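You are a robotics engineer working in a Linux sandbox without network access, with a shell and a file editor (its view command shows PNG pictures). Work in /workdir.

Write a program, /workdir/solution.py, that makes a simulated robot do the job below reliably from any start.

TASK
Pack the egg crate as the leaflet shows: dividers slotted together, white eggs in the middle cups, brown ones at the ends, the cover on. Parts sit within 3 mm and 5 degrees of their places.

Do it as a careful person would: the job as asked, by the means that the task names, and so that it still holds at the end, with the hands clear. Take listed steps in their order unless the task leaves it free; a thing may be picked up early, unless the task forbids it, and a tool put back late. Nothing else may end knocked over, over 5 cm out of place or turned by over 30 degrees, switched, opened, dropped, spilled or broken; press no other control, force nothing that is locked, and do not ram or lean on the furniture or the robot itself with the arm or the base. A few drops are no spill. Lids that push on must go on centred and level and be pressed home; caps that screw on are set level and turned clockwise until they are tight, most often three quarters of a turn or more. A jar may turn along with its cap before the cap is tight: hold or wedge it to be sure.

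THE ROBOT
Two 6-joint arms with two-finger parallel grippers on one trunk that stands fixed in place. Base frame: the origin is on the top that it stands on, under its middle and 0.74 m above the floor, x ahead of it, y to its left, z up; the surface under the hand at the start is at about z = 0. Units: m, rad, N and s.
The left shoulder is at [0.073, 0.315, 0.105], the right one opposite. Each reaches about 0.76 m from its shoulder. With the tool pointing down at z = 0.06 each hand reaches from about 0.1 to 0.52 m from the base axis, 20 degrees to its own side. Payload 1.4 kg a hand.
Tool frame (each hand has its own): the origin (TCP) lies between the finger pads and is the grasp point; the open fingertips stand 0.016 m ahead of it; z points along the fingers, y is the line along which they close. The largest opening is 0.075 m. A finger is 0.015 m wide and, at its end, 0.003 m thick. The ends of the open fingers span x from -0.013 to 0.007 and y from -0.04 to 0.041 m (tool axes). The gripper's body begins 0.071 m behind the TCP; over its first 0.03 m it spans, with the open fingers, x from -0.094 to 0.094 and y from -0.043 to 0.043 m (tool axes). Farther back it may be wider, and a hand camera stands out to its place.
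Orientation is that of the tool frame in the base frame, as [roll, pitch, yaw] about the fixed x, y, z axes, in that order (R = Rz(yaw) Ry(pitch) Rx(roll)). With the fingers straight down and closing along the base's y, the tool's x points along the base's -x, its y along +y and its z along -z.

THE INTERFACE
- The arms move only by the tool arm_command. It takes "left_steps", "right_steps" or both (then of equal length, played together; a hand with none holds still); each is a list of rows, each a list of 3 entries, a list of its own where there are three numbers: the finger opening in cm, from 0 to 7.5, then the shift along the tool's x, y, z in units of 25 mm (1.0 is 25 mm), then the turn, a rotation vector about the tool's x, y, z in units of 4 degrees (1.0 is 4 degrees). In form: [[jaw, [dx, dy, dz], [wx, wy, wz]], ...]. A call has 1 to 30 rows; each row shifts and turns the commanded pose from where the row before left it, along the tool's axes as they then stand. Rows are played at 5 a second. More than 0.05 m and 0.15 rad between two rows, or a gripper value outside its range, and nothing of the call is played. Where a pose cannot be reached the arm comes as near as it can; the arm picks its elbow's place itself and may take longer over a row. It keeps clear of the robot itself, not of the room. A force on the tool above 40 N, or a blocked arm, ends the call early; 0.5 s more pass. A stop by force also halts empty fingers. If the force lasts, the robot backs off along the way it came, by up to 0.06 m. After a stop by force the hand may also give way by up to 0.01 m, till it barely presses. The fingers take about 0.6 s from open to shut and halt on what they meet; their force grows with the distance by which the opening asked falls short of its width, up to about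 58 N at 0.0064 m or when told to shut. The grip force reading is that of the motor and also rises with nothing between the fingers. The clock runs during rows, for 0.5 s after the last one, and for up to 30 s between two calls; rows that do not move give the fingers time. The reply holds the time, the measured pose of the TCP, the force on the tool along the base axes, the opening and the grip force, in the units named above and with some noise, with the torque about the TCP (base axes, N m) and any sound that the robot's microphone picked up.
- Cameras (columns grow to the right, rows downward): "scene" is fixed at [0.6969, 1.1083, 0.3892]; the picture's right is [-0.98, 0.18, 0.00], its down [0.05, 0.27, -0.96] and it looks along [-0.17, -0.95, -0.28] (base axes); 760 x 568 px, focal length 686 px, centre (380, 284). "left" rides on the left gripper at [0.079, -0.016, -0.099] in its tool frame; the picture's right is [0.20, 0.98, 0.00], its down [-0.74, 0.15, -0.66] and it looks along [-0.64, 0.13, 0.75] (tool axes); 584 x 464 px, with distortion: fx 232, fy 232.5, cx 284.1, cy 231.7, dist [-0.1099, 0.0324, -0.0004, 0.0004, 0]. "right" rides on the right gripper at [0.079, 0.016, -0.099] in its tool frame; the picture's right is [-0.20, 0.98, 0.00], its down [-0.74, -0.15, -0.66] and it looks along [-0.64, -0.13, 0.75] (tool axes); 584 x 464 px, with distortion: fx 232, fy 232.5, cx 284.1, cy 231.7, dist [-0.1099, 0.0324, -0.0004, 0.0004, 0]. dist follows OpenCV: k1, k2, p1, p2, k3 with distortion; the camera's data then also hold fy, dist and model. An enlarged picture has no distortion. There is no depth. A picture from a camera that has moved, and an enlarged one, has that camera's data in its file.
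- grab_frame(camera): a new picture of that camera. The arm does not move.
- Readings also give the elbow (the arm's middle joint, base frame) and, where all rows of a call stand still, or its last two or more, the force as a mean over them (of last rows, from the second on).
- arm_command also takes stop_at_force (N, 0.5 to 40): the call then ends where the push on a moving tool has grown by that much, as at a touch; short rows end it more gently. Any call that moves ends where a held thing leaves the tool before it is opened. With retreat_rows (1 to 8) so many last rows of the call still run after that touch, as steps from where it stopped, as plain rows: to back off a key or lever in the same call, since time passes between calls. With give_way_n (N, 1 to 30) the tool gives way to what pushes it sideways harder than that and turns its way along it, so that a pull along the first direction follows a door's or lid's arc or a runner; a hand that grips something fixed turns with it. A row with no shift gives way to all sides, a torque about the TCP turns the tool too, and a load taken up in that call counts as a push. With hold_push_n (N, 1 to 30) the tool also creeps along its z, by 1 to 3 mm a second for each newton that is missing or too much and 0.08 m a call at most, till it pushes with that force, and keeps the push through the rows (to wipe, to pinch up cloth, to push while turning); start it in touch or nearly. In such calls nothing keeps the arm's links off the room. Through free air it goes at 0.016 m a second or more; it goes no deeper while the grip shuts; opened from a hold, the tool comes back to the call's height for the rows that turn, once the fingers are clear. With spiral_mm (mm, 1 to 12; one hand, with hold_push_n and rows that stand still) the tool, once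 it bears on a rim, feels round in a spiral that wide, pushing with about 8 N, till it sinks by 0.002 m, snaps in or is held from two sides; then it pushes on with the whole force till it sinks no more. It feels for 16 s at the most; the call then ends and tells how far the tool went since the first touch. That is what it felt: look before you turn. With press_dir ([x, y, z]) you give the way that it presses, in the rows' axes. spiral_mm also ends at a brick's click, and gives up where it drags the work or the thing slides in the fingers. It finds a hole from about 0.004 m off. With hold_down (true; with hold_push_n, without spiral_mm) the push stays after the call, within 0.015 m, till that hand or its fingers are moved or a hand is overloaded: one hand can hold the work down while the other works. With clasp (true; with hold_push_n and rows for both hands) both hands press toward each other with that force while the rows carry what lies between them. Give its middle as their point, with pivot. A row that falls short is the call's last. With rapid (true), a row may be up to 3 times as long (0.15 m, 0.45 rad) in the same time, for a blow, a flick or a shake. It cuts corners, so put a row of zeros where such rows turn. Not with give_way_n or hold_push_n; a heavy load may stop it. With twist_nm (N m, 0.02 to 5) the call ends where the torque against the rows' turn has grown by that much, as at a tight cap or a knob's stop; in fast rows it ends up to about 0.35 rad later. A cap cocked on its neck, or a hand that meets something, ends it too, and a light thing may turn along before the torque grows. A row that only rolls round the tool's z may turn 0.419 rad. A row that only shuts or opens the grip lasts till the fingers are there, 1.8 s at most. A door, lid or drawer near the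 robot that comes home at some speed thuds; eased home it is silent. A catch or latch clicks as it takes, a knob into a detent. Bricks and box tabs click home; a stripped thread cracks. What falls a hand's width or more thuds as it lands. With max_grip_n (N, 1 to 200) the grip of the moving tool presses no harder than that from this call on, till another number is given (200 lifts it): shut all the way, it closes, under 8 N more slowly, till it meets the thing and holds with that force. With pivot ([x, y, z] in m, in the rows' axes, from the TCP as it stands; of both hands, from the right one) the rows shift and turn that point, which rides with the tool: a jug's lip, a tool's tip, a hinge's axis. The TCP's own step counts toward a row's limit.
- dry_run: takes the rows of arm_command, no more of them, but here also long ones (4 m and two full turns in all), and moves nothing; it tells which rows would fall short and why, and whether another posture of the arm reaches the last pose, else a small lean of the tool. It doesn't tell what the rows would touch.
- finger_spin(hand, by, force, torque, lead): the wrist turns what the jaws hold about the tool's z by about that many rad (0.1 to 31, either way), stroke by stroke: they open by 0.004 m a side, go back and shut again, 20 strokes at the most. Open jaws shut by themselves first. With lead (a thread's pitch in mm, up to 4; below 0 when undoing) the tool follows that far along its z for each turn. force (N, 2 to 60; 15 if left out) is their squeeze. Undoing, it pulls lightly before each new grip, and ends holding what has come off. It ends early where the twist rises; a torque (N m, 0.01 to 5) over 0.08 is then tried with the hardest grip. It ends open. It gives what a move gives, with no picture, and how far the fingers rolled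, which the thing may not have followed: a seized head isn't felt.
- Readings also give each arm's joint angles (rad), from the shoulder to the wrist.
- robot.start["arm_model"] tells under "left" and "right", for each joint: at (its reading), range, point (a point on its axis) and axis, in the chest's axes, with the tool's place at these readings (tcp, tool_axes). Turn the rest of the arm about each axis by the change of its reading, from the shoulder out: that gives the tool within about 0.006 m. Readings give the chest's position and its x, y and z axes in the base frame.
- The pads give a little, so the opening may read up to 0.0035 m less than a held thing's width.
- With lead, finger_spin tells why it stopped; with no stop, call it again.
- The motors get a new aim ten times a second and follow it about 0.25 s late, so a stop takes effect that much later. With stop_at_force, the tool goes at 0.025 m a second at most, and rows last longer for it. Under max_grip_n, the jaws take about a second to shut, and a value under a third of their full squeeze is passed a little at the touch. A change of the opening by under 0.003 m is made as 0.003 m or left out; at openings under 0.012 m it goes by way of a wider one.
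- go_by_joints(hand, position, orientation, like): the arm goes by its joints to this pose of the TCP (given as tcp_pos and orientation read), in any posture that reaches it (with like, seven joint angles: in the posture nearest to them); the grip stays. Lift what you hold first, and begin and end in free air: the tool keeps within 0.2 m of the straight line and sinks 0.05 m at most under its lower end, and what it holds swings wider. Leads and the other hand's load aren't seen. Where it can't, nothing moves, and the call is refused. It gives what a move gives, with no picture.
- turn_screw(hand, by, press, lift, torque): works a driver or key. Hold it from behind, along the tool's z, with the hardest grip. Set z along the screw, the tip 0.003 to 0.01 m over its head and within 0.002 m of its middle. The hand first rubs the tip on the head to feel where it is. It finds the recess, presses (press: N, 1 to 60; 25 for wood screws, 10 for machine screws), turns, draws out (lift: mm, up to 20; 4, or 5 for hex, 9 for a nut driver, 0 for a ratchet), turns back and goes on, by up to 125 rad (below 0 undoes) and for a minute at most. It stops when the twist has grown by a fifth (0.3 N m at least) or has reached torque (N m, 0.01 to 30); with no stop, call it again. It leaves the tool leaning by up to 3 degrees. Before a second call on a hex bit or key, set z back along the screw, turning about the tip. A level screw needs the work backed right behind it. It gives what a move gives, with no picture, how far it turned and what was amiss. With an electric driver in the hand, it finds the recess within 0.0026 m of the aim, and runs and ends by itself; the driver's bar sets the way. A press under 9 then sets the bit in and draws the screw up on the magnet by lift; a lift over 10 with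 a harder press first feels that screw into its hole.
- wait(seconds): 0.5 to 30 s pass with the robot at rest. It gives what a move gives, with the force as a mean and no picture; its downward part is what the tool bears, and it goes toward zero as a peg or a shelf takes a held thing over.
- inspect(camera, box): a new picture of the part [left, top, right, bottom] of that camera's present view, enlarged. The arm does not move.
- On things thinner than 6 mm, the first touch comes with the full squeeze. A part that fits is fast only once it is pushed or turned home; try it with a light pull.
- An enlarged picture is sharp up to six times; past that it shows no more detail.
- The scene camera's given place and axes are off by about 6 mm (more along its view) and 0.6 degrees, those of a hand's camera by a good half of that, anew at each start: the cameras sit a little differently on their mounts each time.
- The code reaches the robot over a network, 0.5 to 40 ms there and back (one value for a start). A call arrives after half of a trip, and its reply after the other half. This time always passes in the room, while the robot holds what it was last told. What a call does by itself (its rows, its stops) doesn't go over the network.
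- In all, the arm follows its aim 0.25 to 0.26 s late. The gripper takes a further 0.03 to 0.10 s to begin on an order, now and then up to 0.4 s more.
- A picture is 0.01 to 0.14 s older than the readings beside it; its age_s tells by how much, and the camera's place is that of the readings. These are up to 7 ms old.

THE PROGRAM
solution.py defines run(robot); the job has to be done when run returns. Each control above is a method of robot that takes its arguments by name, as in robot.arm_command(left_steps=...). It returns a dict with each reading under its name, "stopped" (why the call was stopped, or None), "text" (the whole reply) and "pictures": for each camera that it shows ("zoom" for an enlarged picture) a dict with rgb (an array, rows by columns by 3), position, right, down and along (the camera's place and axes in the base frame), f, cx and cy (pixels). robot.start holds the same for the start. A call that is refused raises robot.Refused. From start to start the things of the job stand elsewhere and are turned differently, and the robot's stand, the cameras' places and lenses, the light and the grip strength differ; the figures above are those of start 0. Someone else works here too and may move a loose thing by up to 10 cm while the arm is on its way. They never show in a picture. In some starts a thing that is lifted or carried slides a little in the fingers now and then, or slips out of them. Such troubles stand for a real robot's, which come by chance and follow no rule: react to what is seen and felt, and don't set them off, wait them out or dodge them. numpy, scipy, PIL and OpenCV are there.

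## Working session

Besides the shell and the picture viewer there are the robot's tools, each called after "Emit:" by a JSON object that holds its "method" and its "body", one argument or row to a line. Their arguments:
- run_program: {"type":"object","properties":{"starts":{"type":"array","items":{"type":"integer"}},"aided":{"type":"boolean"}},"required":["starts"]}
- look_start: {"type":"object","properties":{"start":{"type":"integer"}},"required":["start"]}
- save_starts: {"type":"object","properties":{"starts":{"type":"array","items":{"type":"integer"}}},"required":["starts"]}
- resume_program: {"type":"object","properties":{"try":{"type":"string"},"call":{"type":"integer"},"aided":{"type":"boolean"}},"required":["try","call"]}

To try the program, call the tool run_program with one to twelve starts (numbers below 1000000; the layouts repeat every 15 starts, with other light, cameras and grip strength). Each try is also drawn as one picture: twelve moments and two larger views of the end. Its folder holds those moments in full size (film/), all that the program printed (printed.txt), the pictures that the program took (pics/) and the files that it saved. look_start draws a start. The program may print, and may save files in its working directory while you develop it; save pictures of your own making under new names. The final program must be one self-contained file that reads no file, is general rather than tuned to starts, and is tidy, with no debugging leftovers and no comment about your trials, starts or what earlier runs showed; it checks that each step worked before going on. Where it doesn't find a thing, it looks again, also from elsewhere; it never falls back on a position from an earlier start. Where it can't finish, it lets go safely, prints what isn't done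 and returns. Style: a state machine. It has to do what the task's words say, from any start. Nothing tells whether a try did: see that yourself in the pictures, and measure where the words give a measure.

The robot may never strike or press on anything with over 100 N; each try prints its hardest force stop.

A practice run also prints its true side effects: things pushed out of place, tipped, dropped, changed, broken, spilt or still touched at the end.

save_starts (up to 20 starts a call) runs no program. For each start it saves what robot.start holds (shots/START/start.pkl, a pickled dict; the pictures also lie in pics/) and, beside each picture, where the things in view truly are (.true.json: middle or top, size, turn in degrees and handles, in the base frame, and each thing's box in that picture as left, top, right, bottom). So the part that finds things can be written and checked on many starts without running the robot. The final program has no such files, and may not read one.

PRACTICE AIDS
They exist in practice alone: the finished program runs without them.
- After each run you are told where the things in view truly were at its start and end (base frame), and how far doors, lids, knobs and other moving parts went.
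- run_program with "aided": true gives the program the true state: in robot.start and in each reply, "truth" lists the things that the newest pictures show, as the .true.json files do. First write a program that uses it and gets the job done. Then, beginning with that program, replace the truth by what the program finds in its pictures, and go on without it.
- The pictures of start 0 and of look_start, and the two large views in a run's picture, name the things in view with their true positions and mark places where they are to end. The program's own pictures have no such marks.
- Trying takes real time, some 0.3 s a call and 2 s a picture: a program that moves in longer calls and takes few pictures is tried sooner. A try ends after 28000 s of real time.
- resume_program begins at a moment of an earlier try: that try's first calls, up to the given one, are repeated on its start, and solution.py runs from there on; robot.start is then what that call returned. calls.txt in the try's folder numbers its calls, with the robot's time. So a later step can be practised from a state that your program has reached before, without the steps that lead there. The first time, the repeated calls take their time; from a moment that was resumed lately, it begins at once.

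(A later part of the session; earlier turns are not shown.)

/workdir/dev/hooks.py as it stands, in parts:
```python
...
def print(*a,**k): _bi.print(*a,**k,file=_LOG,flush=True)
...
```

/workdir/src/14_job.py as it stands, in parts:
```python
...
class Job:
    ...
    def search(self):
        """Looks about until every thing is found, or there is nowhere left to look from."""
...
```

```bash
cd /workdir; cat dev/hooks.py; cat dev/job.py; cat dev/sum.py; cat dev/sh.sh; cat dev/build.sh
```

```text
# ======== DEV HOOKS
import pickle as _pk, time as _tm
np.set_printoptions(precision=2,suppress=True,linewidth=170)
def fmt(d): return '('+' '.join(f'{x*1e3:.1f}' for x in d[:3])+' | '+' '.join(f'{x/DEG:.2f}' for x in d[3:])+')'
def truth_T(th,z=0): return flat(th['centre'][0],th['centre'][1],th['yaw']*DEG,z)
import builtins as _bi
_LOG=open('log.txt','w')
def print(*a,**k): _bi.print(*a,**k,file=_LOG,flush=True)
_N=[0]; OBS=[]; CASES=[]; LAST={}
import sys as _sys, types as _ty
_m=_ty.ModuleType('sol'); _sys.modules['sol']=_m
for _c in (Shape,EggShape,Group,Body): _c.__module__='sol'; setattr(_m,_c.__name__,_c)
_vinit=View.__init__
def _vinit2(self,picture): _vinit(self,picture); self.picture=picture; self.truth=LAST.get('truth')
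View.__init__=_vinit2
CAP=[1000]
class Spy:
    def __init__(s,r): s.r=r; s.start=r.start; s.Refused=r.Refused; s.n=0
    def __getattr__(s,k):
        def f(**a):
            if s.n>CAP[0]: raise RuntimeError('call cap')
            out=getattr(s.r,k)(**a); s.n+=1; LAST['n']=s.n
            if out.get('truth'): LAST['any']=out['truth']
            if out.get('pictures'): LAST['truth']=out.get('truth')
            for key in out:
                if any(x in key for x in('sound','heard','reach','short','microphone')) and 'every row' not in key: print('   !!',key,out[key])
            return out
        return f
def true_things(name=''):
    t=LAST.get('truth') or []
    t=t['things'] if isinstance(t,dict) else t
    return [x for x in t if name in x['name']]
def dev_run(body):
    def run(robot):
        t=robot.start.get('truth'); ALL['start']=(t['things'] if isinstance(t,dict) and 'things' in t else t['scene']['things'] if isinstance(t,dict) else t)
        try: body(Spy(robot))
        finally: _pk.dump(OBS,open('obs.pkl','wb')); _pk.dump(CASES,open('cases.pkl','wb'))
    return run
def _draw(view,body,others):
    e=Edges(view,body,others)
    if not hasattr(view,'canvas'): view.canvas=view.rgb.copy()
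    if not len(e): return
    px=view.project(apply(body.T,e.points)); f,m=e.search(body.T,1.5,0.6)
    for p,q,mm_ in zip(px,f,m):
        ok=mm_>0.4 and np.linalg.norm(p-q)<1.05
        cv2.circle(view.canvas,(int(p[0]*16),int(p[1]*16)),11,(0,255,0) if ok else (255,0,0),-1,cv2.LINE_AA,4)
def _name(shape):
    for k,v in SHAPES.items():
        if v is shape: return k
    return 'G:'+_name(shape.bodies[0].shape) if isinstance(shape,Group) else 'hand'
_sp=search_pose; SAVE=[1]
def search_pose(view,body,doubt,others=()):
    fit=_sp(view,body,doubt,others)
    if not hasattr(view,'n'): _N[0]+=1; view.n=_N[0]
    who=_sys._getframe(1).f_code.co_name
    if who!='search': print(f'     {who} v{view.n} {view.camera.name} {_name(body.shape)} at {fit.T[:3,3]*1e3} s{fit.support:.2f} n{fit.count}'+(f' axis {fit.T[:3,2]}' if who=='refined' else ''))
    if who in('confirm','count_eggs','refined') and fit.support>.4 or not hasattr(view,'canvas'):
        _draw(view,Body(body.shape,fit.T),others) if who!='search' else setattr(view,'canvas',view.rgb.copy()); cv2.imwrite(f'v{view.n:03d}.jpg',view.canvas[...,::-1],[1,92])
    return fit
_search=World.search
def _search2(self,view,frame,extra=0.0):
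    fit=_search(self,view,frame,extra)
    b=frame.body()
    print(f'   see v{view.n} {view.camera.name} {frame.name}{" wide" if np.any(extra) else ""}: s{fit.support:.2f} n{fit.count} {fmt(gap(b.T,fit.T))}')
    _draw(view,Body(b.shape,fit.T),self.occluders(view,frame))
    cv2.imwrite(f'v{view.n:03d}.jpg',view.canvas[...,::-1],[1,92])
    if view.camera.name!='scene' and fit.info is not None and frame in self.large and frame.holder is Table or frame in self.arms and fit.info is not None:
        a=view.camera.arm; OBS.append(dict(n=view.n,arm=a.name,read=a.read.copy(),aim=a.aim.copy(),given=view.camera.given,mount=view.camera.mount.value.copy(),load=a.load and a.load.name,name=frame.name,rel=inv(view.T)@fit.T,info=turned(fit.info,view.T[:3,:3].T),s=fit.support,count=fit.count,truth=[t for t in (LAST.get('any') or []) if 'crate' in t['name'] or 'leaflet' in t['name']]))
    if SAVE[0] and frame.name in SAVE: CASES.append(dict(n=view.n,cam=view.camera.name,pic=view.picture,VT=view.T.copy(),name=frame.name,body=b,fit=fit.T,s=fit.support,doubt=self.chart.doubt(frame,view.camera)+extra,others=self.occluders(view,frame),held=getattr(frame,'holder',None) in self.arms,truth=getattr(view,'truth',None)))
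    return fit
World.search=_search2
_loosen=Thing.loosen
def _loosen2(self,doubt):
    if _sys._getframe(1).f_code.co_name=='accept': print('   JUMP',self.name)
    _loosen(self,doubt)
Thing.loosen=_loosen2
_aloosen=Arm.loosen
def _aloosen2(self,d): print('   JUMP hand'); _aloosen(self,d)
Arm.loosen=_aloosen2
ALL={}
def compare(w):
    t=list(ALL.get('start') or []); out=[]
    for th in w.things:
        if not th.known or th.name in('board','rack') or th.holder is w.rack and th.name=='short': continue
        key={'long':'long div','short':'short div','crate':'egg crate','egg':'hen'}.get(th.name,th.name)
        c=[x for x in t if key in x['name']]
        if not c: out.append(th.name+'?'); continue
        x=min(c,key=lambda x:np.linalg.norm(th.at[:2]-x['centre'][:2])); d=np.linalg.norm(th.at[:2]-x['centre'][:2])*1e3
        if th.name in EGGS: out.append(f"{th.name[0]}{d:.0f}"+('' if th.place else f"(tilt {angle(th.T[:3,2],Z)/DEG:.0f}/{x.get('tilt')} h{math.atan2(th.T[1,2],th.T[0,2])/DEG:.0f})"))
        else: out.append(f"{th.name[:4]} {d:.0f}/{math.remainder(yaw_of(th.T)/DEG-x['yaw'],180):.1f}")
    return ' '.join(out)
_play=Arm.play
VERB=[1]
def _play2(self,aims,**o):
    try: _play(self,aims,**o)
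    finally:
        if VERB[0]: print(f'      {self.name[0]} {len(aims)}r at {self.at*1e3} lag {fmt(gap(self.read,self.aim))} F{self.force} w{self.width*1e3:.1f} g{self.squeeze}')
Arm.play=_play2

_glance=Hands.glance
def _glance2(self,egg):
    a=angle(egg.T[:3,2],Z)/DEG; _glance(self,egg); print(f'   GLANCE {a:.1f} ->',_near(egg))
Hands.glance=_glance2

def _truth():
    t=LAST.get('any') or []
    return t['things'] if isinstance(t,dict) else t
def _near(thing):
    mid=apply(thing.T,(thing.shape.corners.min(0)+thing.shape.corners.max(0))/2)
    key={'long':'long div','short':'short div','crate':'egg crate','egg':'hen'}.get(thing.name,thing.name)
    c=[x for x in _truth() if key in x['name']]
    if not c: return ''
    x=min(c,key=lambda x:np.linalg.norm(mid-x['centre']))
    return f"TRUE d{(mid-x['centre'])*1e3} tilt {x.get('tilt')} (est {angle(thing.T[:3,2],Z)/DEG:.1f})"

def _wrap(name):
    f=getattr(Job,name)
    def g(self):
        print(f'== {name} call {LAST.get("n")} cpu {_tm.process_time()-_T0:.0f}')
        if name=='recover': LAST['sb']=LAST.get('sb',0)+1
        st=set(self.survey.strays); r=f(self)
        if name=='search': print('   missing',self.survey.missing(),compare(self.world))
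        if name=='choose' and r==self.take:
            p=self.plan; T=p.thing.T@p.hold
            print(f'   PLAN {p.arm.name} {p.thing.name} at {p.thing.at*1e3} {[k for k,v in globals().items() if v is p.handling][0]} cost {p.cost:.2f} tilt {angle(T[:3,2],-Z)/DEG:.0f} -> {p.place.kind} {p.place.T[:3,3]*1e3}')
        if name in('put','take'): print('   ',self.plan.thing.name,_near(self.plan.thing))
        if name=='examine':
            for t in self.world.named(*EGG_COUNT):
                if t in st and t not in self.survey.strays: print('   EXAM',t.name,getattr(t.holder,'name',''),t.place and t.place.kind,_near(t))
        if name=='inspect':
            for t in self.world.contents(self.world.crate): print('   INSP',t.name,t.place and fmt(gap(np.eye(4),inv(t.place.T)@t.T)),_near(t))
        return r
    setattr(Job,name,g)
_T0=_tm.process_time()
for _n in ('search','choose','take','put','drag','examine','inspect','recover','retire'): _wrap(_n)
_steer=Hands.steer
def _steer2(self,arm,miss,drop):
    print(f'      steer z {arm.load.at[2]*1e3:.1f} miss {fmt(miss)} drop {drop*1e3:.1f} Fz {arm.force[2]}')
    return _steer(self,arm,miss,drop)
Hands.steer=_steer2
_grip=Arm.grip
def _grip2(self,*a):
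    _grip(self,*a); print(f'      grip {a} -> {self.width*1e3:.1f} {self.squeeze}')
Arm.grip=_grip2
_look=Hands.look
def _look2(self,camera,*things,**k):
    try: _look(self,camera,*things,**k)
    finally:
        w=self.world; c=[x for x in _truth() if 'egg crate' in x['name']]
        for a in w.arms:
            if a.load and c and w.crate in things:
                th=a.load; mid=apply(th.T,(th.shape.corners.min(0)+th.shape.corners.max(0))/2)
                key={'long':'long div','short':'short div'}.get(th.name,th.name); xs=[x for x in _truth() if key in x['name']]
                if xs:
                    x=min(xs,key=lambda x:np.linalg.norm(mid-x['centre'])); C=truth_T(c[0],CRATE_FEET)
                    if C[:3,0]@w.crate.T[:3,0]<0: C=C@flat(0,0,math.pi)
                    d=apply(inv(w.crate.T),mid)-apply(inv(C),x['centre'])
                    print(f"   HELD {th.name} est-true {d*1e3} yaw {math.remainder((yaw_of(th.T)-yaw_of(w.crate.T))/DEG-x['yaw']+c[0]['yaw'],180):.1f} tilt {x.get('tilt')}/{angle(th.T[:3,2],Z)/DEG:.1f}")
Hands.look=_look2
SAVE[:]=[1,'long','short','cover']; VERB[0]=0
def _body(robot):
    job=Job(robot)
    try: job.run()
    except Exception:
        import traceback; print(traceback.format_exc()); _bi.print(traceback.format_exc()[-600:])
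    _bi.print(f'setbacks {LAST.get("sb",0)} reseats {job.reseats} open {[g.kind for g in job.open_goals()]} calls {LAST.get("n")} cpu {_tm.process_time()-_T0:.0f}')
run=dev_run(_body)
import sys,glob,re
# sum.py run [start] [-v]: short account of runs
a=[x for x in sys.argv[1:] if x!='-v']; V='-v' in sys.argv
for d in sorted(glob.glob(f'/workdir/runs/{int(a[0]):03d}_start{a[1] if len(a)>1 else "*"}'),key=lambda d:int(d.split('start')[1])):
    print('####',d.split('/')[-1]); L=open(d+'/log.txt').read().split('\n'); out=[]; insp=[]; steer=0; call=0
    for l in [l for l in L if 'every row' not in l]:
        if l.startswith('=='):
            call=l.split()[3]
            if steer>4: out.append(f'<{steer} pecks>')
            steer=0
            if insp: out.append('INSP '+' '.join(insp)); insp=[]
            if l.split()[1] in('drag','search') and call!='None': out.append(f'{l.split()[1].upper()}@{call}')
        elif 'steer' in l: steer+=1
        elif 'PLAN' in l:
            m=re.match(r' *PLAN (\w+) (\w+) at \[(.*?)\] (\w+) cost (\S+) tilt (\S+) -> (\w+) \[(.*?)\]',l); p=m[3].split(); q=m[8].split()
            odd=m[4] not in('BY_EDGE','BY_SHELL') or m[7] in('egg','spot') or m[2] in('brown','white') and abs(float(p[2])-38)>2.5
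            out.append(f'{m[1][0].upper()}:{m[2]}/{m[6]}'+(f'({m[4][3:]} {float(p[0]):.0f},{float(p[1]):.0f},{float(p[2]):.0f}->{m[7]} {float(q[0]):.0f},{float(q[1]):.0f})' if odd else ''))
        elif 'INSP' in l:
            m=re.search(r'INSP (\w+).*tilt (\S+) \(est (\S+)\)',l)
            if m: insp.append(f'{m[1][0]}{m[2]}/{m[3]}')
        elif 'EXAM' in l:
            m=re.search(r'EXAM (\w+) (\w*) (\w+).*tilt (\S+) \(est (\S+)\)',l)
            if m: out.append(f'EXAM({m[1][0]},{m[2]},{m[3]},{m[4]}/{m[5]})')
        elif 'DROP' in l: out.append(l.strip())
        elif 'missing' in l: out.append('['+l.strip()[8:(200 if V or call=='None' else 8+l.strip()[8:].index(']')+1)]+']')
        elif 'JUMP' in l: out.append('J:'+l.split()[1])
        elif re.search(r'Setback|!!|Error|sit well|Not done|packed',l): out.append(f'\n  *{call} {l.strip().replace('Setback: ','')[:70]}*')
    print(' '.join(out))
#!/bin/sh
# sh.sh run_dir from to [width]
awk -v a=$2 -v b=$3 '/^== /{c=$4+0} c>=a && c<=b' /workdir/runs/$1/log.txt | sed 's/^ *//; s/miss //; s/steer //; s/^see //' | grep -v -E "^(refined|count_eggs|find|confirm) " | cut -c1-${4:-100}
#!/bin/sh
# usage: build.sh [extra dev files]
cd /workdir; cat src/[01]*.py "$@" > solution.py; python3 -m py_compile solution.py && wc -l solution.py
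```

```bash
cd /workdir; cat src/08_world.py; python3 dev/sum.py 46 33
```

```text
# ---------------------------------------------------------------- the scene

FIT_DOUBT = spread(0.15 * MM, 0.06 * DEG)
EGGS, DIVIDERS = ("brown", "white", "egg"), ("long", "short")
EGG_PIVOT = mm(0, 0, -7.8)


def leaning(axes):
    """The pose on its cup of an egg with these axes."""
    return pose(axes, -EGG_PIVOT[2] * axes[:, 2] * (1, 1, 0))


def seat_doubt(kind, T, placed):
    """How closely a thing at pose T follows its slot or cup. An egg tilts about a point under its middle."""
    if kind in DIVIDERS:
        return turned(spread(mm(1, 0.4, 0.2), np.array([0.7 if placed else 2, 0.1, 0.5]) * DEG), T)
    if kind in EGGS:
        tilt = 3 * DEG + angle(T[:3, 2], Z) / 5 if placed else 1 * DEG
        return about(spread(0.15 * MM, tilt), T[:3, :3] @ -EGG_PIVOT)
    return resting(1 * MM, 0.5 * DEG)


class World:
    """The robot, its cameras and the things that it knows of. Until a cup of the egg board has been
    seen, a stand-in "egg" sits in it."""

    def __init__(self, robot):
        self.robot, self.chart, self.things = robot, Map(), []
        self.scene = SceneCamera(robot, self.chart)
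        self.arms = [Arm(robot, self.chart, name) for name in SIDES]
        self.large = [self.add(name) for name in ("leaflet", "cover", "crate", "board", "rack")]
        self.leaflet, self.cover, self.crate, self.board, self.rack = self.large
        self.slots = [Place(self.rack, kind, T) for kind, T in RACK_SLOTS]
        self.cups = [Place(self.board, "egg", pose(p=cup)) for cup in BOARD_CUPS]
        self.goals = [Place(self.crate, kind, T) for kind, T in CRATE_SLOTS]
        self.goals += [Place(self.crate, "brown" if cup[0] else "white", pose(p=cup)) for cup in CRATE_CUPS]
        self.goals.append(Place(self.crate, "cover", pose(p=Z * FLOOR_Z)))
        for place in self.slots + self.cups:
            self.seat(self.add(place.kind), place, place.offset)

    def add(self, name):
        self.things.append(Thing(self.chart, name))
        return self.things[-1]

    def seat(self, thing, place, T, placed=False):
        thing.put(place.holder, T, seat_doubt(thing.name, T, placed), place)

    def named(self, *names):
        return [thing for thing in self.things if thing.name in names and thing.found]

    def occupant(self, place):
        return next((thing for thing in self.things if thing.place is place and thing.found), None)

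    def other(self, arm):
        return self.arms[arm is self.arms[0]]

    def contents(self, thing):
        return [other for other in self.things if other.holder is thing and other.found]

    def whole(self, thing):
        """The shape of a thing with all that sits in it."""
        parts = [Body(part.shape, part.offset) for part in self.contents(thing)]
        return Group([Body(thing.shape, np.eye(4)), *parts]) if parts else thing.shape

    def bodies(self, *but):
        return [thing.body() for thing in self.things if thing.known and thing not in but]

    def standing(self, *but):
        """All that stands still: the things, the trunk and, once it is known, the wall that the robot faces."""
        walls = []
        for fixture in (self.board, self.rack):
            if fixture.known:
                back = fixture.T[:3, 1] * np.sign(fixture.T[0, 1])
                foot = fixture.at + back * FROM_WALL[fixture.name]
                walls.append(Body(WALL, flat(foot[0], foot[1], math.atan2(back[1], back[0]))))
        return self.bodies(*but) + TRUNK + walls[:1]

    def obstacles(self, arm, *but):
        """What this arm and its load must keep clear of."""
        return self.standing(arm.load, *but) + self.other(arm).bodies(ARM_SPACING)

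    def occluders(self, view, *but):
        bodies = self.bodies(*but) + TRUNK
        for arm in self.arms:
            if arm.camera is not view.camera:
                bodies += arm.bodies()
            elif arm not in but:
                bodies.append(arm.body())
        return bodies

    def picture(self, camera, body=None, margin=20 * MM):
        """A new view; with a body, enlarged to show just that."""
        if body is None:
            return camera.took(View(self.robot.grab_frame(camera=camera.name)["pictures"][camera.name]))
        whole = copy.copy(camera.whole)
        whole.T = camera.T
        corners = apply(body.T, body.shape.corners)
        pixels, size = whole.project(corners), np.array([whole.width, whole.height])
        low, high = np.clip(pixels.min(0), 0, size), np.clip(pixels.max(0), 0, size)
        half = size / 2 * np.clip(((high - low + 2 * margin * whole.scale(corners.mean(0))) / size).max(), 1 / 6, 1)
        middle = np.clip((low + high) / 2, half, size - half)
        box = [int(value) for value in (*(middle - half), *(middle + half))]
        return camera.took(View(self.robot.inspect(camera=camera.name, box=box)["pictures"]["zoom"]))

    def search(self, view, frame, extra=0.0):
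        """Finds a thing or a hand in a view, within its doubt and this much more."""
        view.T = view.camera.T
        doubt = self.chart.doubt(frame, view.camera) + extra
        body, contents = frame.body(), [] if frame in self.arms else self.contents(frame)
        others = self.occluders(view, frame, *contents)
        if not contents:
            return search_pose(view, body, doubt, others)
        T = search_pose(view, Body(self.whole(frame), body.T), doubt, others).T
        return self.fit_alone(view, frame, T, doubt, others)

    def fit_alone(self, view, thing, T, doubt, others):
        """Fits a thing that lies about pose T by its own edges, without those of its contents."""
        others = others + [Body(part.shape, T @ part.offset) for part in self.contents(thing)]
        return fit_pose(view, Body(thing.shape, T), 2 * doubt, others, reaches=(2, 1.5))

    def accept(self, view, frame, fit, jump=None):
        """Enters a fit into the map. A thing that lies well outside its doubt is taken to have made a `jump`;
        if it is screwed down, the hand has."""
        noise = np.linalg.inv(fit.info + np.linalg.inv(spread(0.1, 1.0)))
        miss, noise = gap(frame.T, fit.T) + noise @ fit.pull, 9 * noise + FIT_DOUBT
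        if jump is not None and miss @ np.linalg.solve(self.chart.doubt(frame, view.camera) + noise, miss) > 25:
            (view.camera.arm if frame in (self.board, self.rack) else frame).loosen(jump)
        self.chart.update(frame, view.camera, miss, noise)
        view.T = view.camera.T

    def observe(self, view, frame, least=0.5, jump=None):
        """Measures a thing or a hand in a view; tells whether it is there, or None if the view can't tell."""
        fit = self.search(view, frame)
        if jump is not None and fit.support < least + 0.2 and fit.expected:
            wider = self.search(view, frame, jump)
            sunk = frame.place and wider.T[2, 3] < frame.place.T[2, 3] - 2 * MM
            fit = wider if wider.support > max(fit.support, least) + 0.12 and not sunk else fit
        if fit.support >= least:
            self.accept(view, frame, fit, jump)
            return True
        return False if fit.expected >= (30 if frame.name in EGGS else 120) else None
#### 046_start33
[[] leaf 7/0.2 cove 7/0.4 crat 6/-0.1 long 7/0.0 b7 w6 b7 b7 w7 b8(tilt 94/95 h46)] L:long/25 <6 pecks> L:short/20 
  *64 the short one doesn't go in.* <18 pecks> 
  *106 the short one doesn't go in.* <16 pecks> 
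  *145 the short one doesn't go in.* <17 pecks> 
  *187 the short one doesn't go in.* <17 pecks> 
  *228 the short one doesn't go in.* <18 pecks> 
  *269 Not done: short, short, brown, brown, white, white, brown, brown, cove*
```

```bash
cd /workdir; sed -n 1,80p src/11_plan.py
```

```text
# ---------------------------------------------------------------- choosing holds

class Handling:
    """One way to take a kind of thing. `holds` are tool poses in its frame, each with a cost; `turns` are
    the turns that leave the thing looking the same."""

    def __init__(self, holds, turns, width, opening, release, force, lift, least=1 * MM):
        self.holds, self.costs = np.array([T for T, _ in holds]), np.array([cost for _, cost in holds])
        self.turns = np.array([flat(0, 0, 2 * math.pi * k / turns) for k in range(turns)])
        self.width, self.opening, self.release = width, opening, release
        self.force, self.lift, self.least = force, lift, least

    def lift_for(self, place):
        return 85 * MM if place.kind == "cover" else self.lift


def pinch(tip, R):
    """The tool pose with these axes whose fingertips reach down to this point."""
    return pose(R, tip - R[:, 2] * TIP + Z * 6 * MM * abs(R[2, 0]))


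def egg_holds(sideways=0.0, cost=0.0):
    """Across the widest part of the shell, from above to well below it."""
    holds = []
    for tilt in np.arange(-90, 131, 10) * DEG:
        R = down(0, tilt)
        holds.append((pose(R, mm(0, sideways, 3.5) - R @ mm(-3.5, 0, 8)), cost))
    return holds


def tilts(low, high):
    return np.arange(low, high + 1, 5) * DEG


BY_EDGE = Handling([(pinch(mm(x, 0, 13), down(0, tilt)), abs(x) / 125)
                    for tilt in tilts(-15, 45) for x in (0, -8, 8, -15, 15)], 2, 4 * MM, 34 * MM, 12 * MM, 200, 55 * MM)
BY_SHELL = Handling(egg_holds(), 24, 43 * MM, 60 * MM, 52 * MM, 14, 55 * MM)
BY_SHELL_TIGHTLY = Handling(egg_holds(cost=1), 24, 43 * MM, 50 * MM, 50 * MM, 14, 55 * MM, least=-4 * MM)
BY_HANDLE, BY_HANDLE_FROM_AFAR = (
    Handling([(pinch(mm(x, 0, z), down(0, tilt)), abs(x) / 40) for tilt in steep for x in offsets],
             2, 16 * MM, 44 * MM, 40 * MM, 200, 45 * MM)
    for steep, offsets, z in ((tilts(-20, 35), (0, 8, -8), 75), (tilts(0, 70), (0, -8, -20), 78)))
BY_END = Handling([(pinch(mm(x, y, 50), down(math.pi / 2, tilt)), 1.5)
                   for tilt in tilts(0, 55) for x in (-101.5, 101.5) for y in (-34, -28, -22, 30, 38)],
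                  2, 6 * MM, 30 * MM, 26 * MM, 200, 40 * MM, least=3 * MM)
BY_SLAT = Handling([(pinch(mm(x, 0, 58), down(0, tilt)), 0.6 + abs(x) / 60)
                    for tilt in tilts(0, 65) for x in (-50, -62, -74)], 2, 26 * MM, 48 * MM, 44 * MM, 200, 40 * MM, least=3 * MM)
BY_SIDE = Handling([(pinch(mm(x, y, 56), down(0, tilt)), 1.8 + abs(x) / 100)
                    for tilt in tilts(0, 65) for x in (0, -25, -50) for y in (-63.5, 63.5)],
                   2, 22 * MM, 44 * MM, 40 * MM, 200, 40 * MM, least=3 * MM)
# The first ways bring a thing to its goal; the others will do to bring it nearer.
HANDLINGS = {"long": [BY_EDGE], "short": [BY_EDGE], "white": [BY_SHELL, BY_SHELL_TIGHTLY], "brown": [BY_SHELL, BY_SHELL_TIGHTLY],
             "cover": [BY_HANDLE, BY_HANDLE_FROM_AFAR, BY_SLAT, BY_END, BY_SIDE]}
# Under this cost no other way is looked for.
EASY = 2.2


def leans(thing):
    """The ways in which a thing may rest on its way, the upright one first: an egg may lean in a cup."""
    angles = np.array([0, 15, -15, 30, -30, 45, -45] if thing.name in EGGS else [0]) * DEG
    return [leaning(turn(Y * lean)) for lean in angles]


class Plan:
    """Which arm takes which thing by which hold, and in which place and pose it leaves it."""

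    def __init__(self, cost, arm, thing, handling, hold, place, rest):
        self.cost, self.arm, self.thing, self.handling, self.hold = cost, arm, thing, handling, hold
        self.origin, self.place, self.rest = thing.T, place, rest


def cheapest(plans):
    return min((plan for plan in plans if plan and np.isfinite(plan.cost)), key=lambda plan: plan.cost, default=None)


def likeness(tools, others, scale):
    """For each tool pose, about how many of the others lie within this scale of it."""
    miss = (tools[:, None] - np.reshape(others, (-1, 4, 4))) * (0.2, 0.2, 0.2, 1)
```

```bash
cd /workdir; sed -n 80,226p src/11_plan.py
```

```text
    miss = (tools[:, None] - np.reshape(others, (-1, 4, 4))) * (0.2, 0.2, 0.2, 1)
    return np.exp(-(miss ** 2).sum((2, 3)) / scale ** 2).sum(1)


class Planner:
    """Rates tool poses by the room that the joints and the hand have there."""

    def __init__(self, world):
        self.world, self.failed = world, []

    def rate(self, arm, tools, width, lift, bodies, least, enough=8 * MM, pivot=None):
        """The cost of coming down to each of these tool poses; infinite where it can't be done."""
        shape, tools = tools.shape[:-2], tools.reshape(-1, 4, 4)
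        q = arm.joints(tools)
        cost, some = np.full(len(tools), np.inf), np.flatnonzero(slack(q) > 0.06)
        cost[some] = 2 * np.maximum(0, 0.45 - slack(q[some])) + 0.15 * np.abs(q[some, 4:]).sum(1)
        cost[some] += 3 * np.maximum(0, STRETCHED + 0.25 - q[some, 2])
        cost[some] += 0.6 * np.maximum(0, np.arccos(-tools[some, 2, 2].clip(-1, 1)) - 10 * DEG)
        cost[some] += 0.4 * likeness(tools[some], self.failed, 60 * MM)
        tight, bodies = np.zeros(len(tools)), [*bodies, PARKED[-arm.side]]
        for height in (0, 20 * MM, lift):
            if len(some):
                raised = arm.hovering(tools[some], height, pivot)
                clear = arm.clearance(raised, width, bodies, cap=enough + height / 2)
                tight[some] = np.maximum(tight[some], 1 - (clear - height / 4) / enough)
                cost[some] += 2 * likeness(raised, arm.refused, 50 * MM)
                fits = (clear > least) & (slack(arm.joints(raised)) > 0.03)
                cost[some[~fits]], some = np.inf, some[fits]
        return (cost + tight).reshape(shape)

    def put_costs(self, arm, thing, handling, holds, place):
        """The cost of putting the thing in a place, for each of the holds and each of its turns."""
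        tools, middle = place.T @ handling.turns @ holds[:, None], place.T[:3, 3]
        least, bodies = min(handling.least, 0.0) / 4 + 0.5 * MM, self.world.standing(thing)
        cost = self.rate(arm, tools, handling.release, handling.lift_for(place), bodies, least, pivot=middle)
        return cost + np.linalg.norm(middle - shoulder(arm.side))

    def pick_costs(self, arm, thing, T, handling):
        """The cost of taking a thing at pose T, for each of the holds and each of its turns."""
        tools = T @ handling.turns @ handling.holds[:, None]
        bodies = self.world.standing(thing) + [Body(thing.shape, T)] * (thing is self.world.cover)
        return self.rate(arm, tools, handling.opening, handling.lift, bodies, handling.least) + 4 * tools[..., 2, 1] ** 2

    def plan(self, thing, T, handlings, places, lean=np.eye(4)):
        """The cheapest way to take a thing from pose T to one of these places, each given with a cost."""
        plans = []
        for arm, handling in itertools.product(self.world.arms, handlings):
            pick = self.pick_costs(arm, thing, T, handling)
            some = np.flatnonzero(np.isfinite(pick).any(1))
            for place, extra in places if len(some) else ():
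                put = self.put_costs(arm, thing, handling, lean @ handling.holds[some], place)
                total = handling.costs[some] + pick[some].min(1) + put.min(1) + extra
                k = total.argmin()
                hold = handling.turns[pick[some[k]].argmin()] @ handling.holds[some[k]]
                plans.append(Plan(total[k], arm, thing, handling, hold, place, place.T @ handling.turns[put[k].argmin()] @ lean))
        return cheapest(plans)

    def can_take(self, thing):
        return any(np.isfinite(self.pick_costs(arm, thing, thing.T, handling)).any()
                   for arm in self.world.arms for handling in HANDLINGS[thing.name])

    def direct(self, thing, goals, T=None):
        """A plan that takes a thing straight to one of its goals, or None."""
        for handling in HANDLINGS[thing.name][:2 if thing.name in EGGS else 1]:
            if plan := self.plan(thing, thing.T if T is None else T, [handling], goals):
                return plan

    def by_way_of(self, thing, rests, goals):
        """A plan that takes a thing to one of these rests from which it can go on to a goal, or None.
        Its cost is that of both moves."""
        plans = []
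        for lean in leans(thing):
            left = rests
            while plan := self.plan(thing, thing.T, HANDLINGS[thing.name], left, lean):
                if onward := self.direct(thing, goals, plan.rest):
                    plan.cost += onward.cost + 0.5
                    plans.append(plan)
                    break
                left = [rest for rest in left if rest[0] is not plan.place]
        return cheapest(plans)

    def seat(self, arm, handling, places):
        """The best of these places for the load as it lies in the hand and the turn that it gets there, or None."""
        hold, options = inv(arm.load.offset), []
        squared = flat(0, 0, math.atan2(hold[0, 1], hold[1, 1]) * (arm.load.name in EGGS))
        for n, lean in enumerate(leans(arm.load)):
            for place, extra in places:
                costs = self.put_costs(arm, arm.load, handling, (lean @ squared @ hold)[None], place)[0]
                options.append((costs.min() + extra + (n and 1.5 + n / 10), place, handling.turns[costs.argmin()] @ lean @ squared))
            cost, place, spin = min(options, key=lambda option: option[0])
            if cost < EASY:
                break
        return (place, spin) if np.isfinite(cost) else None

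    # ---- the cover, where it stands too far away

    def table_spots(self, views, count=40):
        """Places for the cover, each with a cost, that show as bare table and are in easy reach."""
        world, cover = self.world, self.world.cover
        grid = np.stack(np.meshgrid(np.arange(0.1, 1.0, 0.01), np.arange(-0.9, 1.1, 0.01), 0.0, indexing="ij"), -1)[:, :, 0]
        bare, bodies = np.zeros(grid.shape[:2], bool), world.standing(cover)
        for view in views:
            bare |= Tones(view, world.occluders(view)).bare(grid)
        bare = cv2.morphologyEx(bare.astype(np.uint8), cv2.MORPH_CLOSE, np.ones((3, 3))) > 0
        bare |= np.all(np.abs(apply(inv(cover.T), grid)) < mm(125, 95, 50), axis=-1)
        for body in bodies:
            bare &= body.distance(grid + Z * 4 * MM, 30 * MM) > 25 * MM
        spots = np.array([flat(x, y, yaw) for x, y, _ in grid[::3, ::3][bare[::3, ::3]] for yaw in np.arange(12) * 15 * DEG])
        outline = np.array([(x, y, 0, 1) for x in np.linspace(-0.105, 0.105, 9) for y in np.linspace(-0.075, 0.075, 7)])
        cells = np.round(((spots @ outline.T)[:, :2].swapaxes(1, 2) - grid[0, 0, :2]) / 0.01).astype(int)
        cells = np.clip(cells + 1, 0, bare.shape)
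        spots = spots[np.pad(bare[:-1, :-1], 1)[cells[..., 0], cells[..., 1]].all(1)]
        tools = spots[:, None] @ BY_HANDLE.turns @ pinch(mm(0, 0, 115), down(0, 15 * DEG))
        ease = np.max([slack(arm.joints(tools)).max(1) for arm in world.arms], axis=0)
        costs = np.linalg.norm(spots[:, :3, 3] - cover.at, axis=1) + 3 * np.maximum(0, 0.4 - ease)
        chosen = []
        for k in np.argsort(costs):
            if ease[k] > 0.15 and len(chosen) < count and all(distance_between(spots[k], spots[i]) > 70 * MM for i in chosen):
                chosen.append(k)
        return [(Place(Table, "spot", spots[k]), costs[k]) for k in chosen]

    def hook(self):
        """An arm, its tool's pose on the cover and a pull that draws the cover nearer."""
        world, cover, options = self.world, self.world.cover, []
        bodies = world.standing(cover)
        outline = apply(cover.T, cover.shape.points[cover.shape.points[:, 2] < 10 * MM])
        tips = apply(cover.T, [mm(x, s * y, z) for x in range(-80, 81, 20) for y in (18, 24, 32) for s in (-1, 1)
                               for z in (59, 62, 65)])
        for arm, aside in itertools.product(world.arms, (0, 20 * DEG, -20 * DEG)):
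            toward = unit(turn(Z * aside) @ (shoulder(arm.side) - cover.at) * (1, 1, 0))
            ways = [(tilt, roll) for tilt in tilts(20, 70) for roll in (0, -math.pi / 2, math.pi / 2)]
            axes = [down(math.atan2(-toward[1], -toward[0]), tilt) @ turn(Z * roll) for tilt, roll in ways]
            tools = np.array([[pose(R, tip - R[:, 2] * TIP) for R in axes] for tip in tips])
            cost = self.rate(arm, tools, 0.0, 40 * MM, bodies + [cover.body()], 0.0, enough=4 * MM)
            cost += [tilt + 0.1 * abs(roll) for tilt, roll in ways]
            cost += 8 * np.abs(np.cross(tips - cover.at, toward)[:, 2:]) + 120 * tips[:, 2:] + abs(aside)
            tools, cost = tools[np.isfinite(cost)], cost[np.isfinite(cost)]
            for length in mm(30, 50, 70) if len(tools) else ():
                if min(body.distance(outline + toward * length, 30 * MM).min() for body in bodies) < 12 * MM:
                    break
                catches = arm.clearance(pose(p=toward * 18 * MM) @ tools, 0.0, [cover.body()]) < 0
                total = np.where(catches, cost, np.inf) + self.rate(arm, pose(p=toward * length) @ tools, 0.0, 40 * MM, bodies, 6 * MM)
                options.append((total.min() - 15 * length, arm, inv(cover.T) @ tools[total.argmin()], toward * length))
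        best = min(options, key=lambda option: option[0], default=[np.inf])
        if not np.isfinite(best[0]):
            raise Setback("the cover is out of reach")
        return best[1:]
```

```bash
cd /workdir; sh dev/sh.sh 046_start33 45 110 110 | head -150
```

```text
== choose call 51 cpu 20
PLAN left short at [557.11 467.76   5.91] BY_EDGE cost 1.79 tilt 20 -> short [458.1  136.62  10.82]
== take call 51 cpu 20
v19 left left: s0.89 n140 (-0.2 -0.4 0.4 | 0.10 -0.03 0.25)
v19 left rack: s0.74 n183 (-0.2 0.6 -0.3 | 0.12 -0.16 0.16)
v19 left short: s0.64 n160 (0.8 1.1 -1.8 | 0.88 0.32 0.12)
v20 left rack: s0.72 n148 (0.3 -0.5 0.3 | -0.28 -0.29 -0.31)
v20 left short: s0.54 n147 (0.1 0.6 -0.4 | 0.57 0.47 0.01)
v20 left short wide: s0.57 n146 (0.1 0.9 -0.6 | 0.84 0.66 -0.02)
grip (0, 200) -> 3.2 57.6
v21 left short: s0.61 n66 (-0.2 0.5 -0.1 | 0.28 0.57 0.36)
v21 left short wide: s0.62 n67 (0.1 1.1 -1.3 | -0.00 0.87 0.46)
short TRUE d[5.33 1.16 0.17] tilt 1 (est 1.7)
== put call 64 cpu 22
v22 left crate: s0.89 n579 (0.5 -2.8 -1.2 | -0.13 0.01 -0.24)
HELD short est-true [ 0.51 -0.55  0.2 ] yaw -0.0 tilt 0/0.4
v23 scene crate: s0.95 n741 (0.1 0.3 0.1 | 0.03 0.05 0.00)
v23 scene short: s0.75 n163 (-0.0 0.2 -0.2 | -0.17 0.08 0.16)
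HELD short est-true [ 0.34 -0.86  0.11] yaw 0.5 tilt 1/0.4
v24 left short: s0.42 n45 (-0.1 -0.1 -0.0 | -0.15 0.10 -0.17)
v24 left short wide: s0.45 n48 (0.8 -0.5 -1.6 | 0.24 0.23 -0.54)
v25 left crate: s0.86 n536 (0.5 0.7 0.4 | 0.09 0.12 0.19)
HELD short est-true [ 0.6  -0.71  2.4 ] yaw 0.9 tilt 2/0.2
z 42.2 (0.4 0.3 -15.7 | 0.10 0.04 0.07) drop 7.5 Fz -0.6
z 38.1 (-0.5 0.6 -13.6 | 0.10 0.12 0.04) drop 8.8 Fz 0.7
z 31.7 (0.3 0.3 -10.5 | 0.08 -0.08 -0.08) drop 5.8 Fz 0.7
z 30.4 (-0.4 0.4 -9.8 | 0.11 -0.00 -0.08) drop 7.0 Fz 0.8
z 30.0 (-1.2 0.7 -9.6 | 0.17 0.16 -0.05) drop 8.0 Fz 1.5
v26 left crate: s0.86 n528 (-0.4 0.4 -0.6 | 0.11 0.15 -0.01)
z 29.8 (-2.0 1.5 -0.0 | 0.00 0.00 -0.09) drop 8.5 Fz 3.1
z 26.5 (1.5 -0.5 -7.9 | -0.08 -0.16 -0.02) drop 8.0 Fz 3.1
v27 left crate: s0.85 n509 (-0.0 -1.1 0.1 | -0.04 0.04 -0.09)
z 26.5 (2.0 -0.5 -0.0 | -0.00 -0.00 -0.03) drop 8.1 Fz 3.6
v28 left crate: s0.88 n541 (0.1 1.3 -0.3 | 0.03 0.14 0.11)
z 29.3 (-4.2 1.8 -0.0 | 0.00 0.00 -0.04) drop 11.0 Fz 1.9
v29 left crate: s0.85 n506 (0.3 0.2 0.2 | -0.07 -0.02 0.07)
z 26.6 (2.4 -1.0 -0.0 | -0.00 -0.00 0.15) drop 8.2 Fz 6.5
v30 left crate: s0.84 n503 (-0.2 -0.7 0.1 | -0.02 0.07 -0.13)
z 25.7 (1.1 -0.2 -0.0 | 0.00 0.00 -0.09) drop 8.3 Fz 1.2
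v31 left crate: s0.83 n502 (0.2 0.7 -0.2 | 0.00 -0.03 0.09)
z 26.6 (1.7 -0.6 -0.0 | -0.00 0.00 0.16) drop 9.2 Fz 5.5
v32 left crate: s0.86 n536 (-0.3 0.1 -0.2 | 0.00 0.06 -0.02)
z 29.0 (-5.9 2.4 -0.0 | 0.00 0.00 -0.02) drop 11.6 Fz 4.6
v33 left crate: s0.85 n506 (0.5 0.7 0.3 | -0.03 -0.01 0.12)
z 27.0 (2.5 -1.4 -0.0 | -0.00 0.00 0.12) drop 9.6 Fz 5.2
v34 left crate: s0.83 n500 (-0.1 -1.2 -0.2 | 0.01 -0.02 -0.10)
z 26.7 (3.1 -0.9 -0.0 | -0.00 0.00 0.07) drop 9.3 Fz 7.5
v35 left crate: s0.83 n503 (0.0 -0.1 -0.1 | 0.06 -0.06 0.01)
z 28.3 (1.7 -0.0 -0.0 | -0.00 0.00 0.45) drop 10.9 Fz 6.4
v36 left crate: s0.86 n534 (-0.2 0.3 0.0 | 0.04 0.03 0.00)
z 29.1 (-7.3 2.8 -0.0 | 0.00 0.00 -0.41) drop 11.7 Fz 3.2
v37 left crate: s0.83 n492 (0.3 0.1 0.1 | -0.03 -0.03 0.10)
z 26.5 (4.3 -1.3 -0.0 | -0.00 -0.00 0.42) drop 9.1 Fz 6.2
Setback: the short one doesn't go in.
== recover call 105 cpu 28
== choose call 106 cpu 28
== put call 106 cpu 28
v38 left crate: s0.92 n599 (-0.2 -1.4 0.0 | -0.17 -0.42 -0.16)
HELD short est-true [ 0.32 -0.21  2.49] yaw 0.4 tilt 2/0.3
v39 scene crate: s0.94 n737 (0.6 0.5 0.0 | 0.01 0.06 0.14)
v39 scene short: s0.80 n172 (-0.9 -0.1 -2.3 | -1.26 2.25 1.17)
HELD short est-true [0.46 0.36 0.25] yaw 1.0 tilt 2/2.1
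v40 left short: s0.42 n49 (0.0 -0.2 -0.0 | 0.48 0.14 -0.78)
v40 left short wide: s0.36 n45 (-1.5 0.6 -3.6 | 5.51 10.97 -1.28)
v41 left crate: s0.88 n557 (0.4 -0.1 0.3 | 0.05 0.02 -0.02)
HELD short est-true [0.91 0.19 0.14] yaw 0.8 tilt 0/0.2
z 40.8 (0.3 0.4 -15.1 | 0.06 -0.08 0.10) drop 7.5 Fz -0.3
z 34.4 (-0.1 0.2 -11.8 | 0.11 0.11 0.06) drop 7.5 Fz -0.8
z 29.0 (-0.3 0.4 -9.2 | 0.08 0.31 0.07) drop 4.5 Fz 0.0
z 26.3 (-0.3 0.2 -7.8 | 0.00 0.19 0.00) drop 4.5 Fz 1.9
v42 left crate: s0.83 n484 (-0.2 0.2 -0.2 | -0.01 0.19 -0.02)
z 26.2 (-1.0 0.7 -0.0 | 0.00 0.00 0.01) drop 4.7 Fz 0.8
v43 left crate: s0.83 n505 (0.3 0.6 -0.0 | 0.00 0.06 0.11)
z 26.5 (1.0 -0.1 -0.0 | -0.00 0.00 -0.04) drop 4.9 Fz 4.7
v44 left crate: s0.84 n511 (0.0 0.7 0.0 | -0.02 0.06 0.05)
z 26.7 (0.4 0.7 -0.0 | 0.00 0.00 0.02) drop 5.2 Fz 3.1
v45 left crate: s0.85 n514 (-0.1 -0.0 -0.0 | -0.00 0.05 -0.01)
z 26.7 (-0.2 1.0 -0.0 | 0.00 0.00 -0.03) drop 5.1 Fz 3.1
v46 left crate: s0.83 n478 (-0.2 0.5 0.1 | 0.05 -0.02 0.04)
z 26.6 (1.3 -0.7 -0.0 | -0.00 0.00 0.04) drop 5.0 Fz 2.6
v47 left crate: s0.84 n486 (0.0 -0.5 0.0 | 0.02 0.00 -0.07)
z 26.3 (-1.5 0.6 -0.0 | 0.00 0.00 0.22) drop 4.7 Fz 1.1
v48 left crate: s0.86 n520 (-0.1 -0.3 -0.2 | -0.02 -0.06 -0.06)
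z 26.7 (-0.8 0.7 -0.0 | 0.00 0.00 -0.28) drop 5.2 Fz 3.9
v49 left crate: s0.83 n474 (0.2 0.9 0.1 | -0.01 0.03 0.10)
z 25.5 (0.3 -0.3 -0.0 | 0.00 0.00 0.05) drop 4.2 Fz 0.1
v50 left crate: s0.85 n491 (-0.0 -0.6 -0.0 | 0.04 -0.01 -0.09)
z 26.4 (1.4 -0.1 -0.0 | 0.00 0.00 0.06) drop 5.1 Fz 0.6
v51 left crate: s0.86 n524 (-0.2 -0.4 -0.1 | -0.03 0.01 -0.07)
z 26.6 (0.1 0.9 -0.0 | 0.00 0.00 0.41) drop 5.3 Fz 3.3
v52 left crate: s0.85 n520 (0.2 1.0 0.0 | -0.01 0.01 0.15)
z 26.6 (-1.9 0.5 -0.0 | 0.00 0.00 -0.28) drop 5.3 Fz 2.5
v53 left crate: s0.83 n498 (-0.2 -0.6 -0.1 | -0.02 0.01 -0.08)
z 26.5 (1.0 0.4 -0.0 | 0.00 0.00 0.31) drop 5.2 Fz 3.1
Setback: the short one doesn't go in.
```

```bash
cd /workdir; cat > dev/pk.py <<'E'
import sys,glob,re
# pk.py from to: number of blocked pecks for each put of a divider or cover
for d in sorted(glob.glob('/workdir/runs/*_start*')):
    n=int(d.split('/')[-1][:3])
    if not int(sys.argv[1])<=n<=int(sys.argv[2]): continue
    try: L=open(d+'/log.txt').read().split('\n')
    except: continue
    out=[]; name=None; cur=None
    for l in L+['== end']:
        if l.startswith('=='):
            if cur and cur['n']: out.append(f"{cur['name']}:{cur['b']}{'X' if cur['x'] else ''}"+(f"[{cur['h']}]" if cur['h'] and '-h' in sys.argv else ''))
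            cur=dict(name=name,n=0,b=0,x=0,h='') if l.split()[1]=='put' and name and name[1:3] in('lo','sh','co') else None
        m=re.match(r' *PLAN (\w+) (\w+) .* tilt (\S+) -> (\w+)',l)
        if m: name=m[1][0].upper()+m[2][:2]+m[3] if m[4]==m[2] else None
        if cur:
            if 'steer' in l:
                cur['n']+=1; cur['b']+=bool(re.search(r' -?0.0 \| -?0.00 -?0.00',l))
            if "doesn't go in" in l: cur['x']=1
            m=re.search(r'HELD \w+ est-true \[(.*?)\] yaw (\S+)',l)
            if m: cur['h']=' '.join(f'{float(x):.1f}' for x in m[1].split()[:2])+' y'+m[2]
    print(d.split('/')[-1],' '.join(out))
E
python3 dev/pk.py 20 46
```

```text
020_start0 Llo35:0 Lsh20:0 Lsh20:0 Lco10:0
020_start3 
020_start6 
020_start8 
021_start3 Llo25:0
021_start6 Llo33:0
021_start8 Llo10:0 Lsh20:0 Lsh10:0X
021_start9 
022_start3 Llo25:0 Lsh20:0X Lsh20:0X Lsh20:0 Lsh20:0X Lsh20:0
022_start6 Llo20:0 Lsh15:0X Lsh15:0X Lsh15:0 Lsh15:0X Lsh15:0 Lco10:0
022_start8 Llo0:0 Lsh10:0 Lsh0:0 Lsh30:0
022_start9 Llo25:0 Lsh25:0X Lsh25:0X Lsh25:0X Lsh25:0
027_start3 
027_start6 
027_start9 
028_start3 
028_start6 
030_start6 
031_start1 Llo25:3 Lsh20:3 Lsh15:5 Lco10:0
031_start2 Llo25:2 Lsh20:3 Lsh15:1 Lco15:0
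031_start3 Llo25:10 Lsh20:4 Lsh15:2 Lco10:0
031_start4 Llo25:4 Lsh15:3 Lsh15:4 Lco10:0
031_start5 Llo25:12X Llo25:12X Llo25:12X Llo25:12X Llo25:9 Lsh20:0 Lsh15:2
031_start7 Llo25:4 Lsh15:0 Lsh15:0 Lco10:0
032_start10 Llo35:7 Lsh25:0 Lsh25:0 Lco20:0
032_start5 Llo25:3 Lsh20:0 Lsh15:2
032_start8 Llo0:1 Lsh10:0 Lsh0:1 Lco20:0
032_start9 Llo30:5 Lsh25:2 Lsh20:1 Lco25:0
033_start30 Llo35:6 Lsh25:5 Lsh20:0 Lco15:0
033_start36 Llo20:0 Lsh15:3 Lsh15:6 Lco10:0
033_start41 Llo15:2
033_start42 Llo25:0 Lsh20:0 Lsh15:0 Lco20:0
033_start43 Llo20:3 Lsh15:0 Lsh15:0 Lco10:0
033_start44 Llo25:1 Lsh20:2 Lsh15:2
034_start44 
035_start0 
035_start1 
035_start2 
035_start4 
035_start7 
036_start0 
036_start2 
036_start4 
036_start7 
037_start37 Llo25:6 Lsh15:0 Lsh15:0
037_start41 Llo15:0 Lsh15:0 Lsh15:1
037_start44 Llo25:2 Lsh20:3 Lsh15:1
038_start37 
039_start37 
040_start37 
041_start37 
042_start41 
043_start41 
044_start0 
045_start37 Llo25:6 Lsh15:0 Lsh15:1 Lco10:0
045_start41 Llo15:3 Lsh15:0 Lsh15:1
045_start44 Llo25:10 Lsh25:2 Lsh15:2
046_start31 Llo25:0 Lsh20:1 Lsh15:1 Lco10:0
046_start32 Llo25:7 Lsh20:3 Lsh15:2 Lco30:0
046_start33 Llo25:0 Lsh20:12X Lsh20:12X Lsh20:12X Lsh20:12X Lsh20:12X
046_start34 Llo25:9 Lsh25:1 Lsh20:2 Lco35:0
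046_start38 Llo0:5 Lsh10:4 Lsh0:6 Lco20:0
046_start39 Llo25:7 Lsh20:0 Lsh15:1 Lco20:0
046_start40 Llo35:8 Lsh25:1 Lsh25:0 Lco20:0
```

```bash
cd /workdir; grep -l spiral dev/*.py bak/*/* 2>/dev/null; head -c 1500 runs/046_start33/calls.txt; sed -n 80,90p runs/046_start33/calls.txt | cut -c1-300
```

```text
1 0.1 s grab_frame
2 0.7 s inspect
3 2.0 s inspect
4 2.9 s inspect
5 4.5 s inspect
6 6.6 s inspect
7 7.6 s inspect
8 9.1 s dry_run
9 12.2 s arm_command
10 12.2 s dry_run
11 15.8 s arm_command
12 15.8 s grab_frame
13 18.7 s dry_run
14 21.6 s arm_command
15 21.6 s grab_frame
16 23.4 s inspect
17 24.4 s dry_run
18 30.9 s arm_command
19 34.2 s arm_command
20 34.2 s grab_frame
21 35.5 s dry_run
22 36.5 s arm_command
23 38.6 s arm_command
24 38.6 s grab_frame
25 40.2 s arm_command
26 41.1 s arm_command
27 42.0 s arm_command
28 42.9 s arm_command
29 46.5 s arm_command
30 46.5 s grab_frame
31 47.1 s dry_run
32 50.8 s arm_command
33 50.8 s grab_frame
34 51.1 s dry_run
35 52.0 s arm_command
36 53.0 s arm_command
37 53.0 s inspect
38 53.4 s grab_frame
39 55.7 s arm_command
40 56.7 s arm_command
41 56.7 s grab_frame
42 58.0 s arm_command
43 59.1 s arm_command
44 60.2 s arm_command
45 61.4 s arm_command
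46 62.5 s arm_command
47 63.6 s arm_command
48 64.5 s arm_command
49 65.7 s arm_command
50 67.8 s arm_command
51 67.8 s grab_frame
52 68.7 s dry_run
53 72.0 s arm_command
54 72.0 s grab_frame
55 72.7 s dry_run
56 74.8 s arm_command
57 74.8 s grab_frame
58 76.3 s arm_command
59 77.2 s arm_command
60 78.1 s arm_command
61 79.0 s arm_command
62 79.9 s arm_command
63 82.6 s arm_command
64 82.6 s grab_frame
65 83.2 s dry_run
66 88.5 s arm_command
67 88.5 s grab_frame
68 89.1 s dry_run
69 90.0 s arm_command
70 90.0 s inspect
71 90.6 s grab_frame
72 92.6 s arm_command
73 93.5 s arm_command
74 93.80 99.5 s grab_frame
81 102.3 s arm_command
82 103.4 s arm_command
83 103.4 s grab_frame
84 106.3 s arm_command
85 106.3 s grab_frame
86 109.2 s arm_command
87 109.2 s grab_frame
88 112.1 s arm_command
89 112.1 s grab_frame
90 115.0 s arm_command
```

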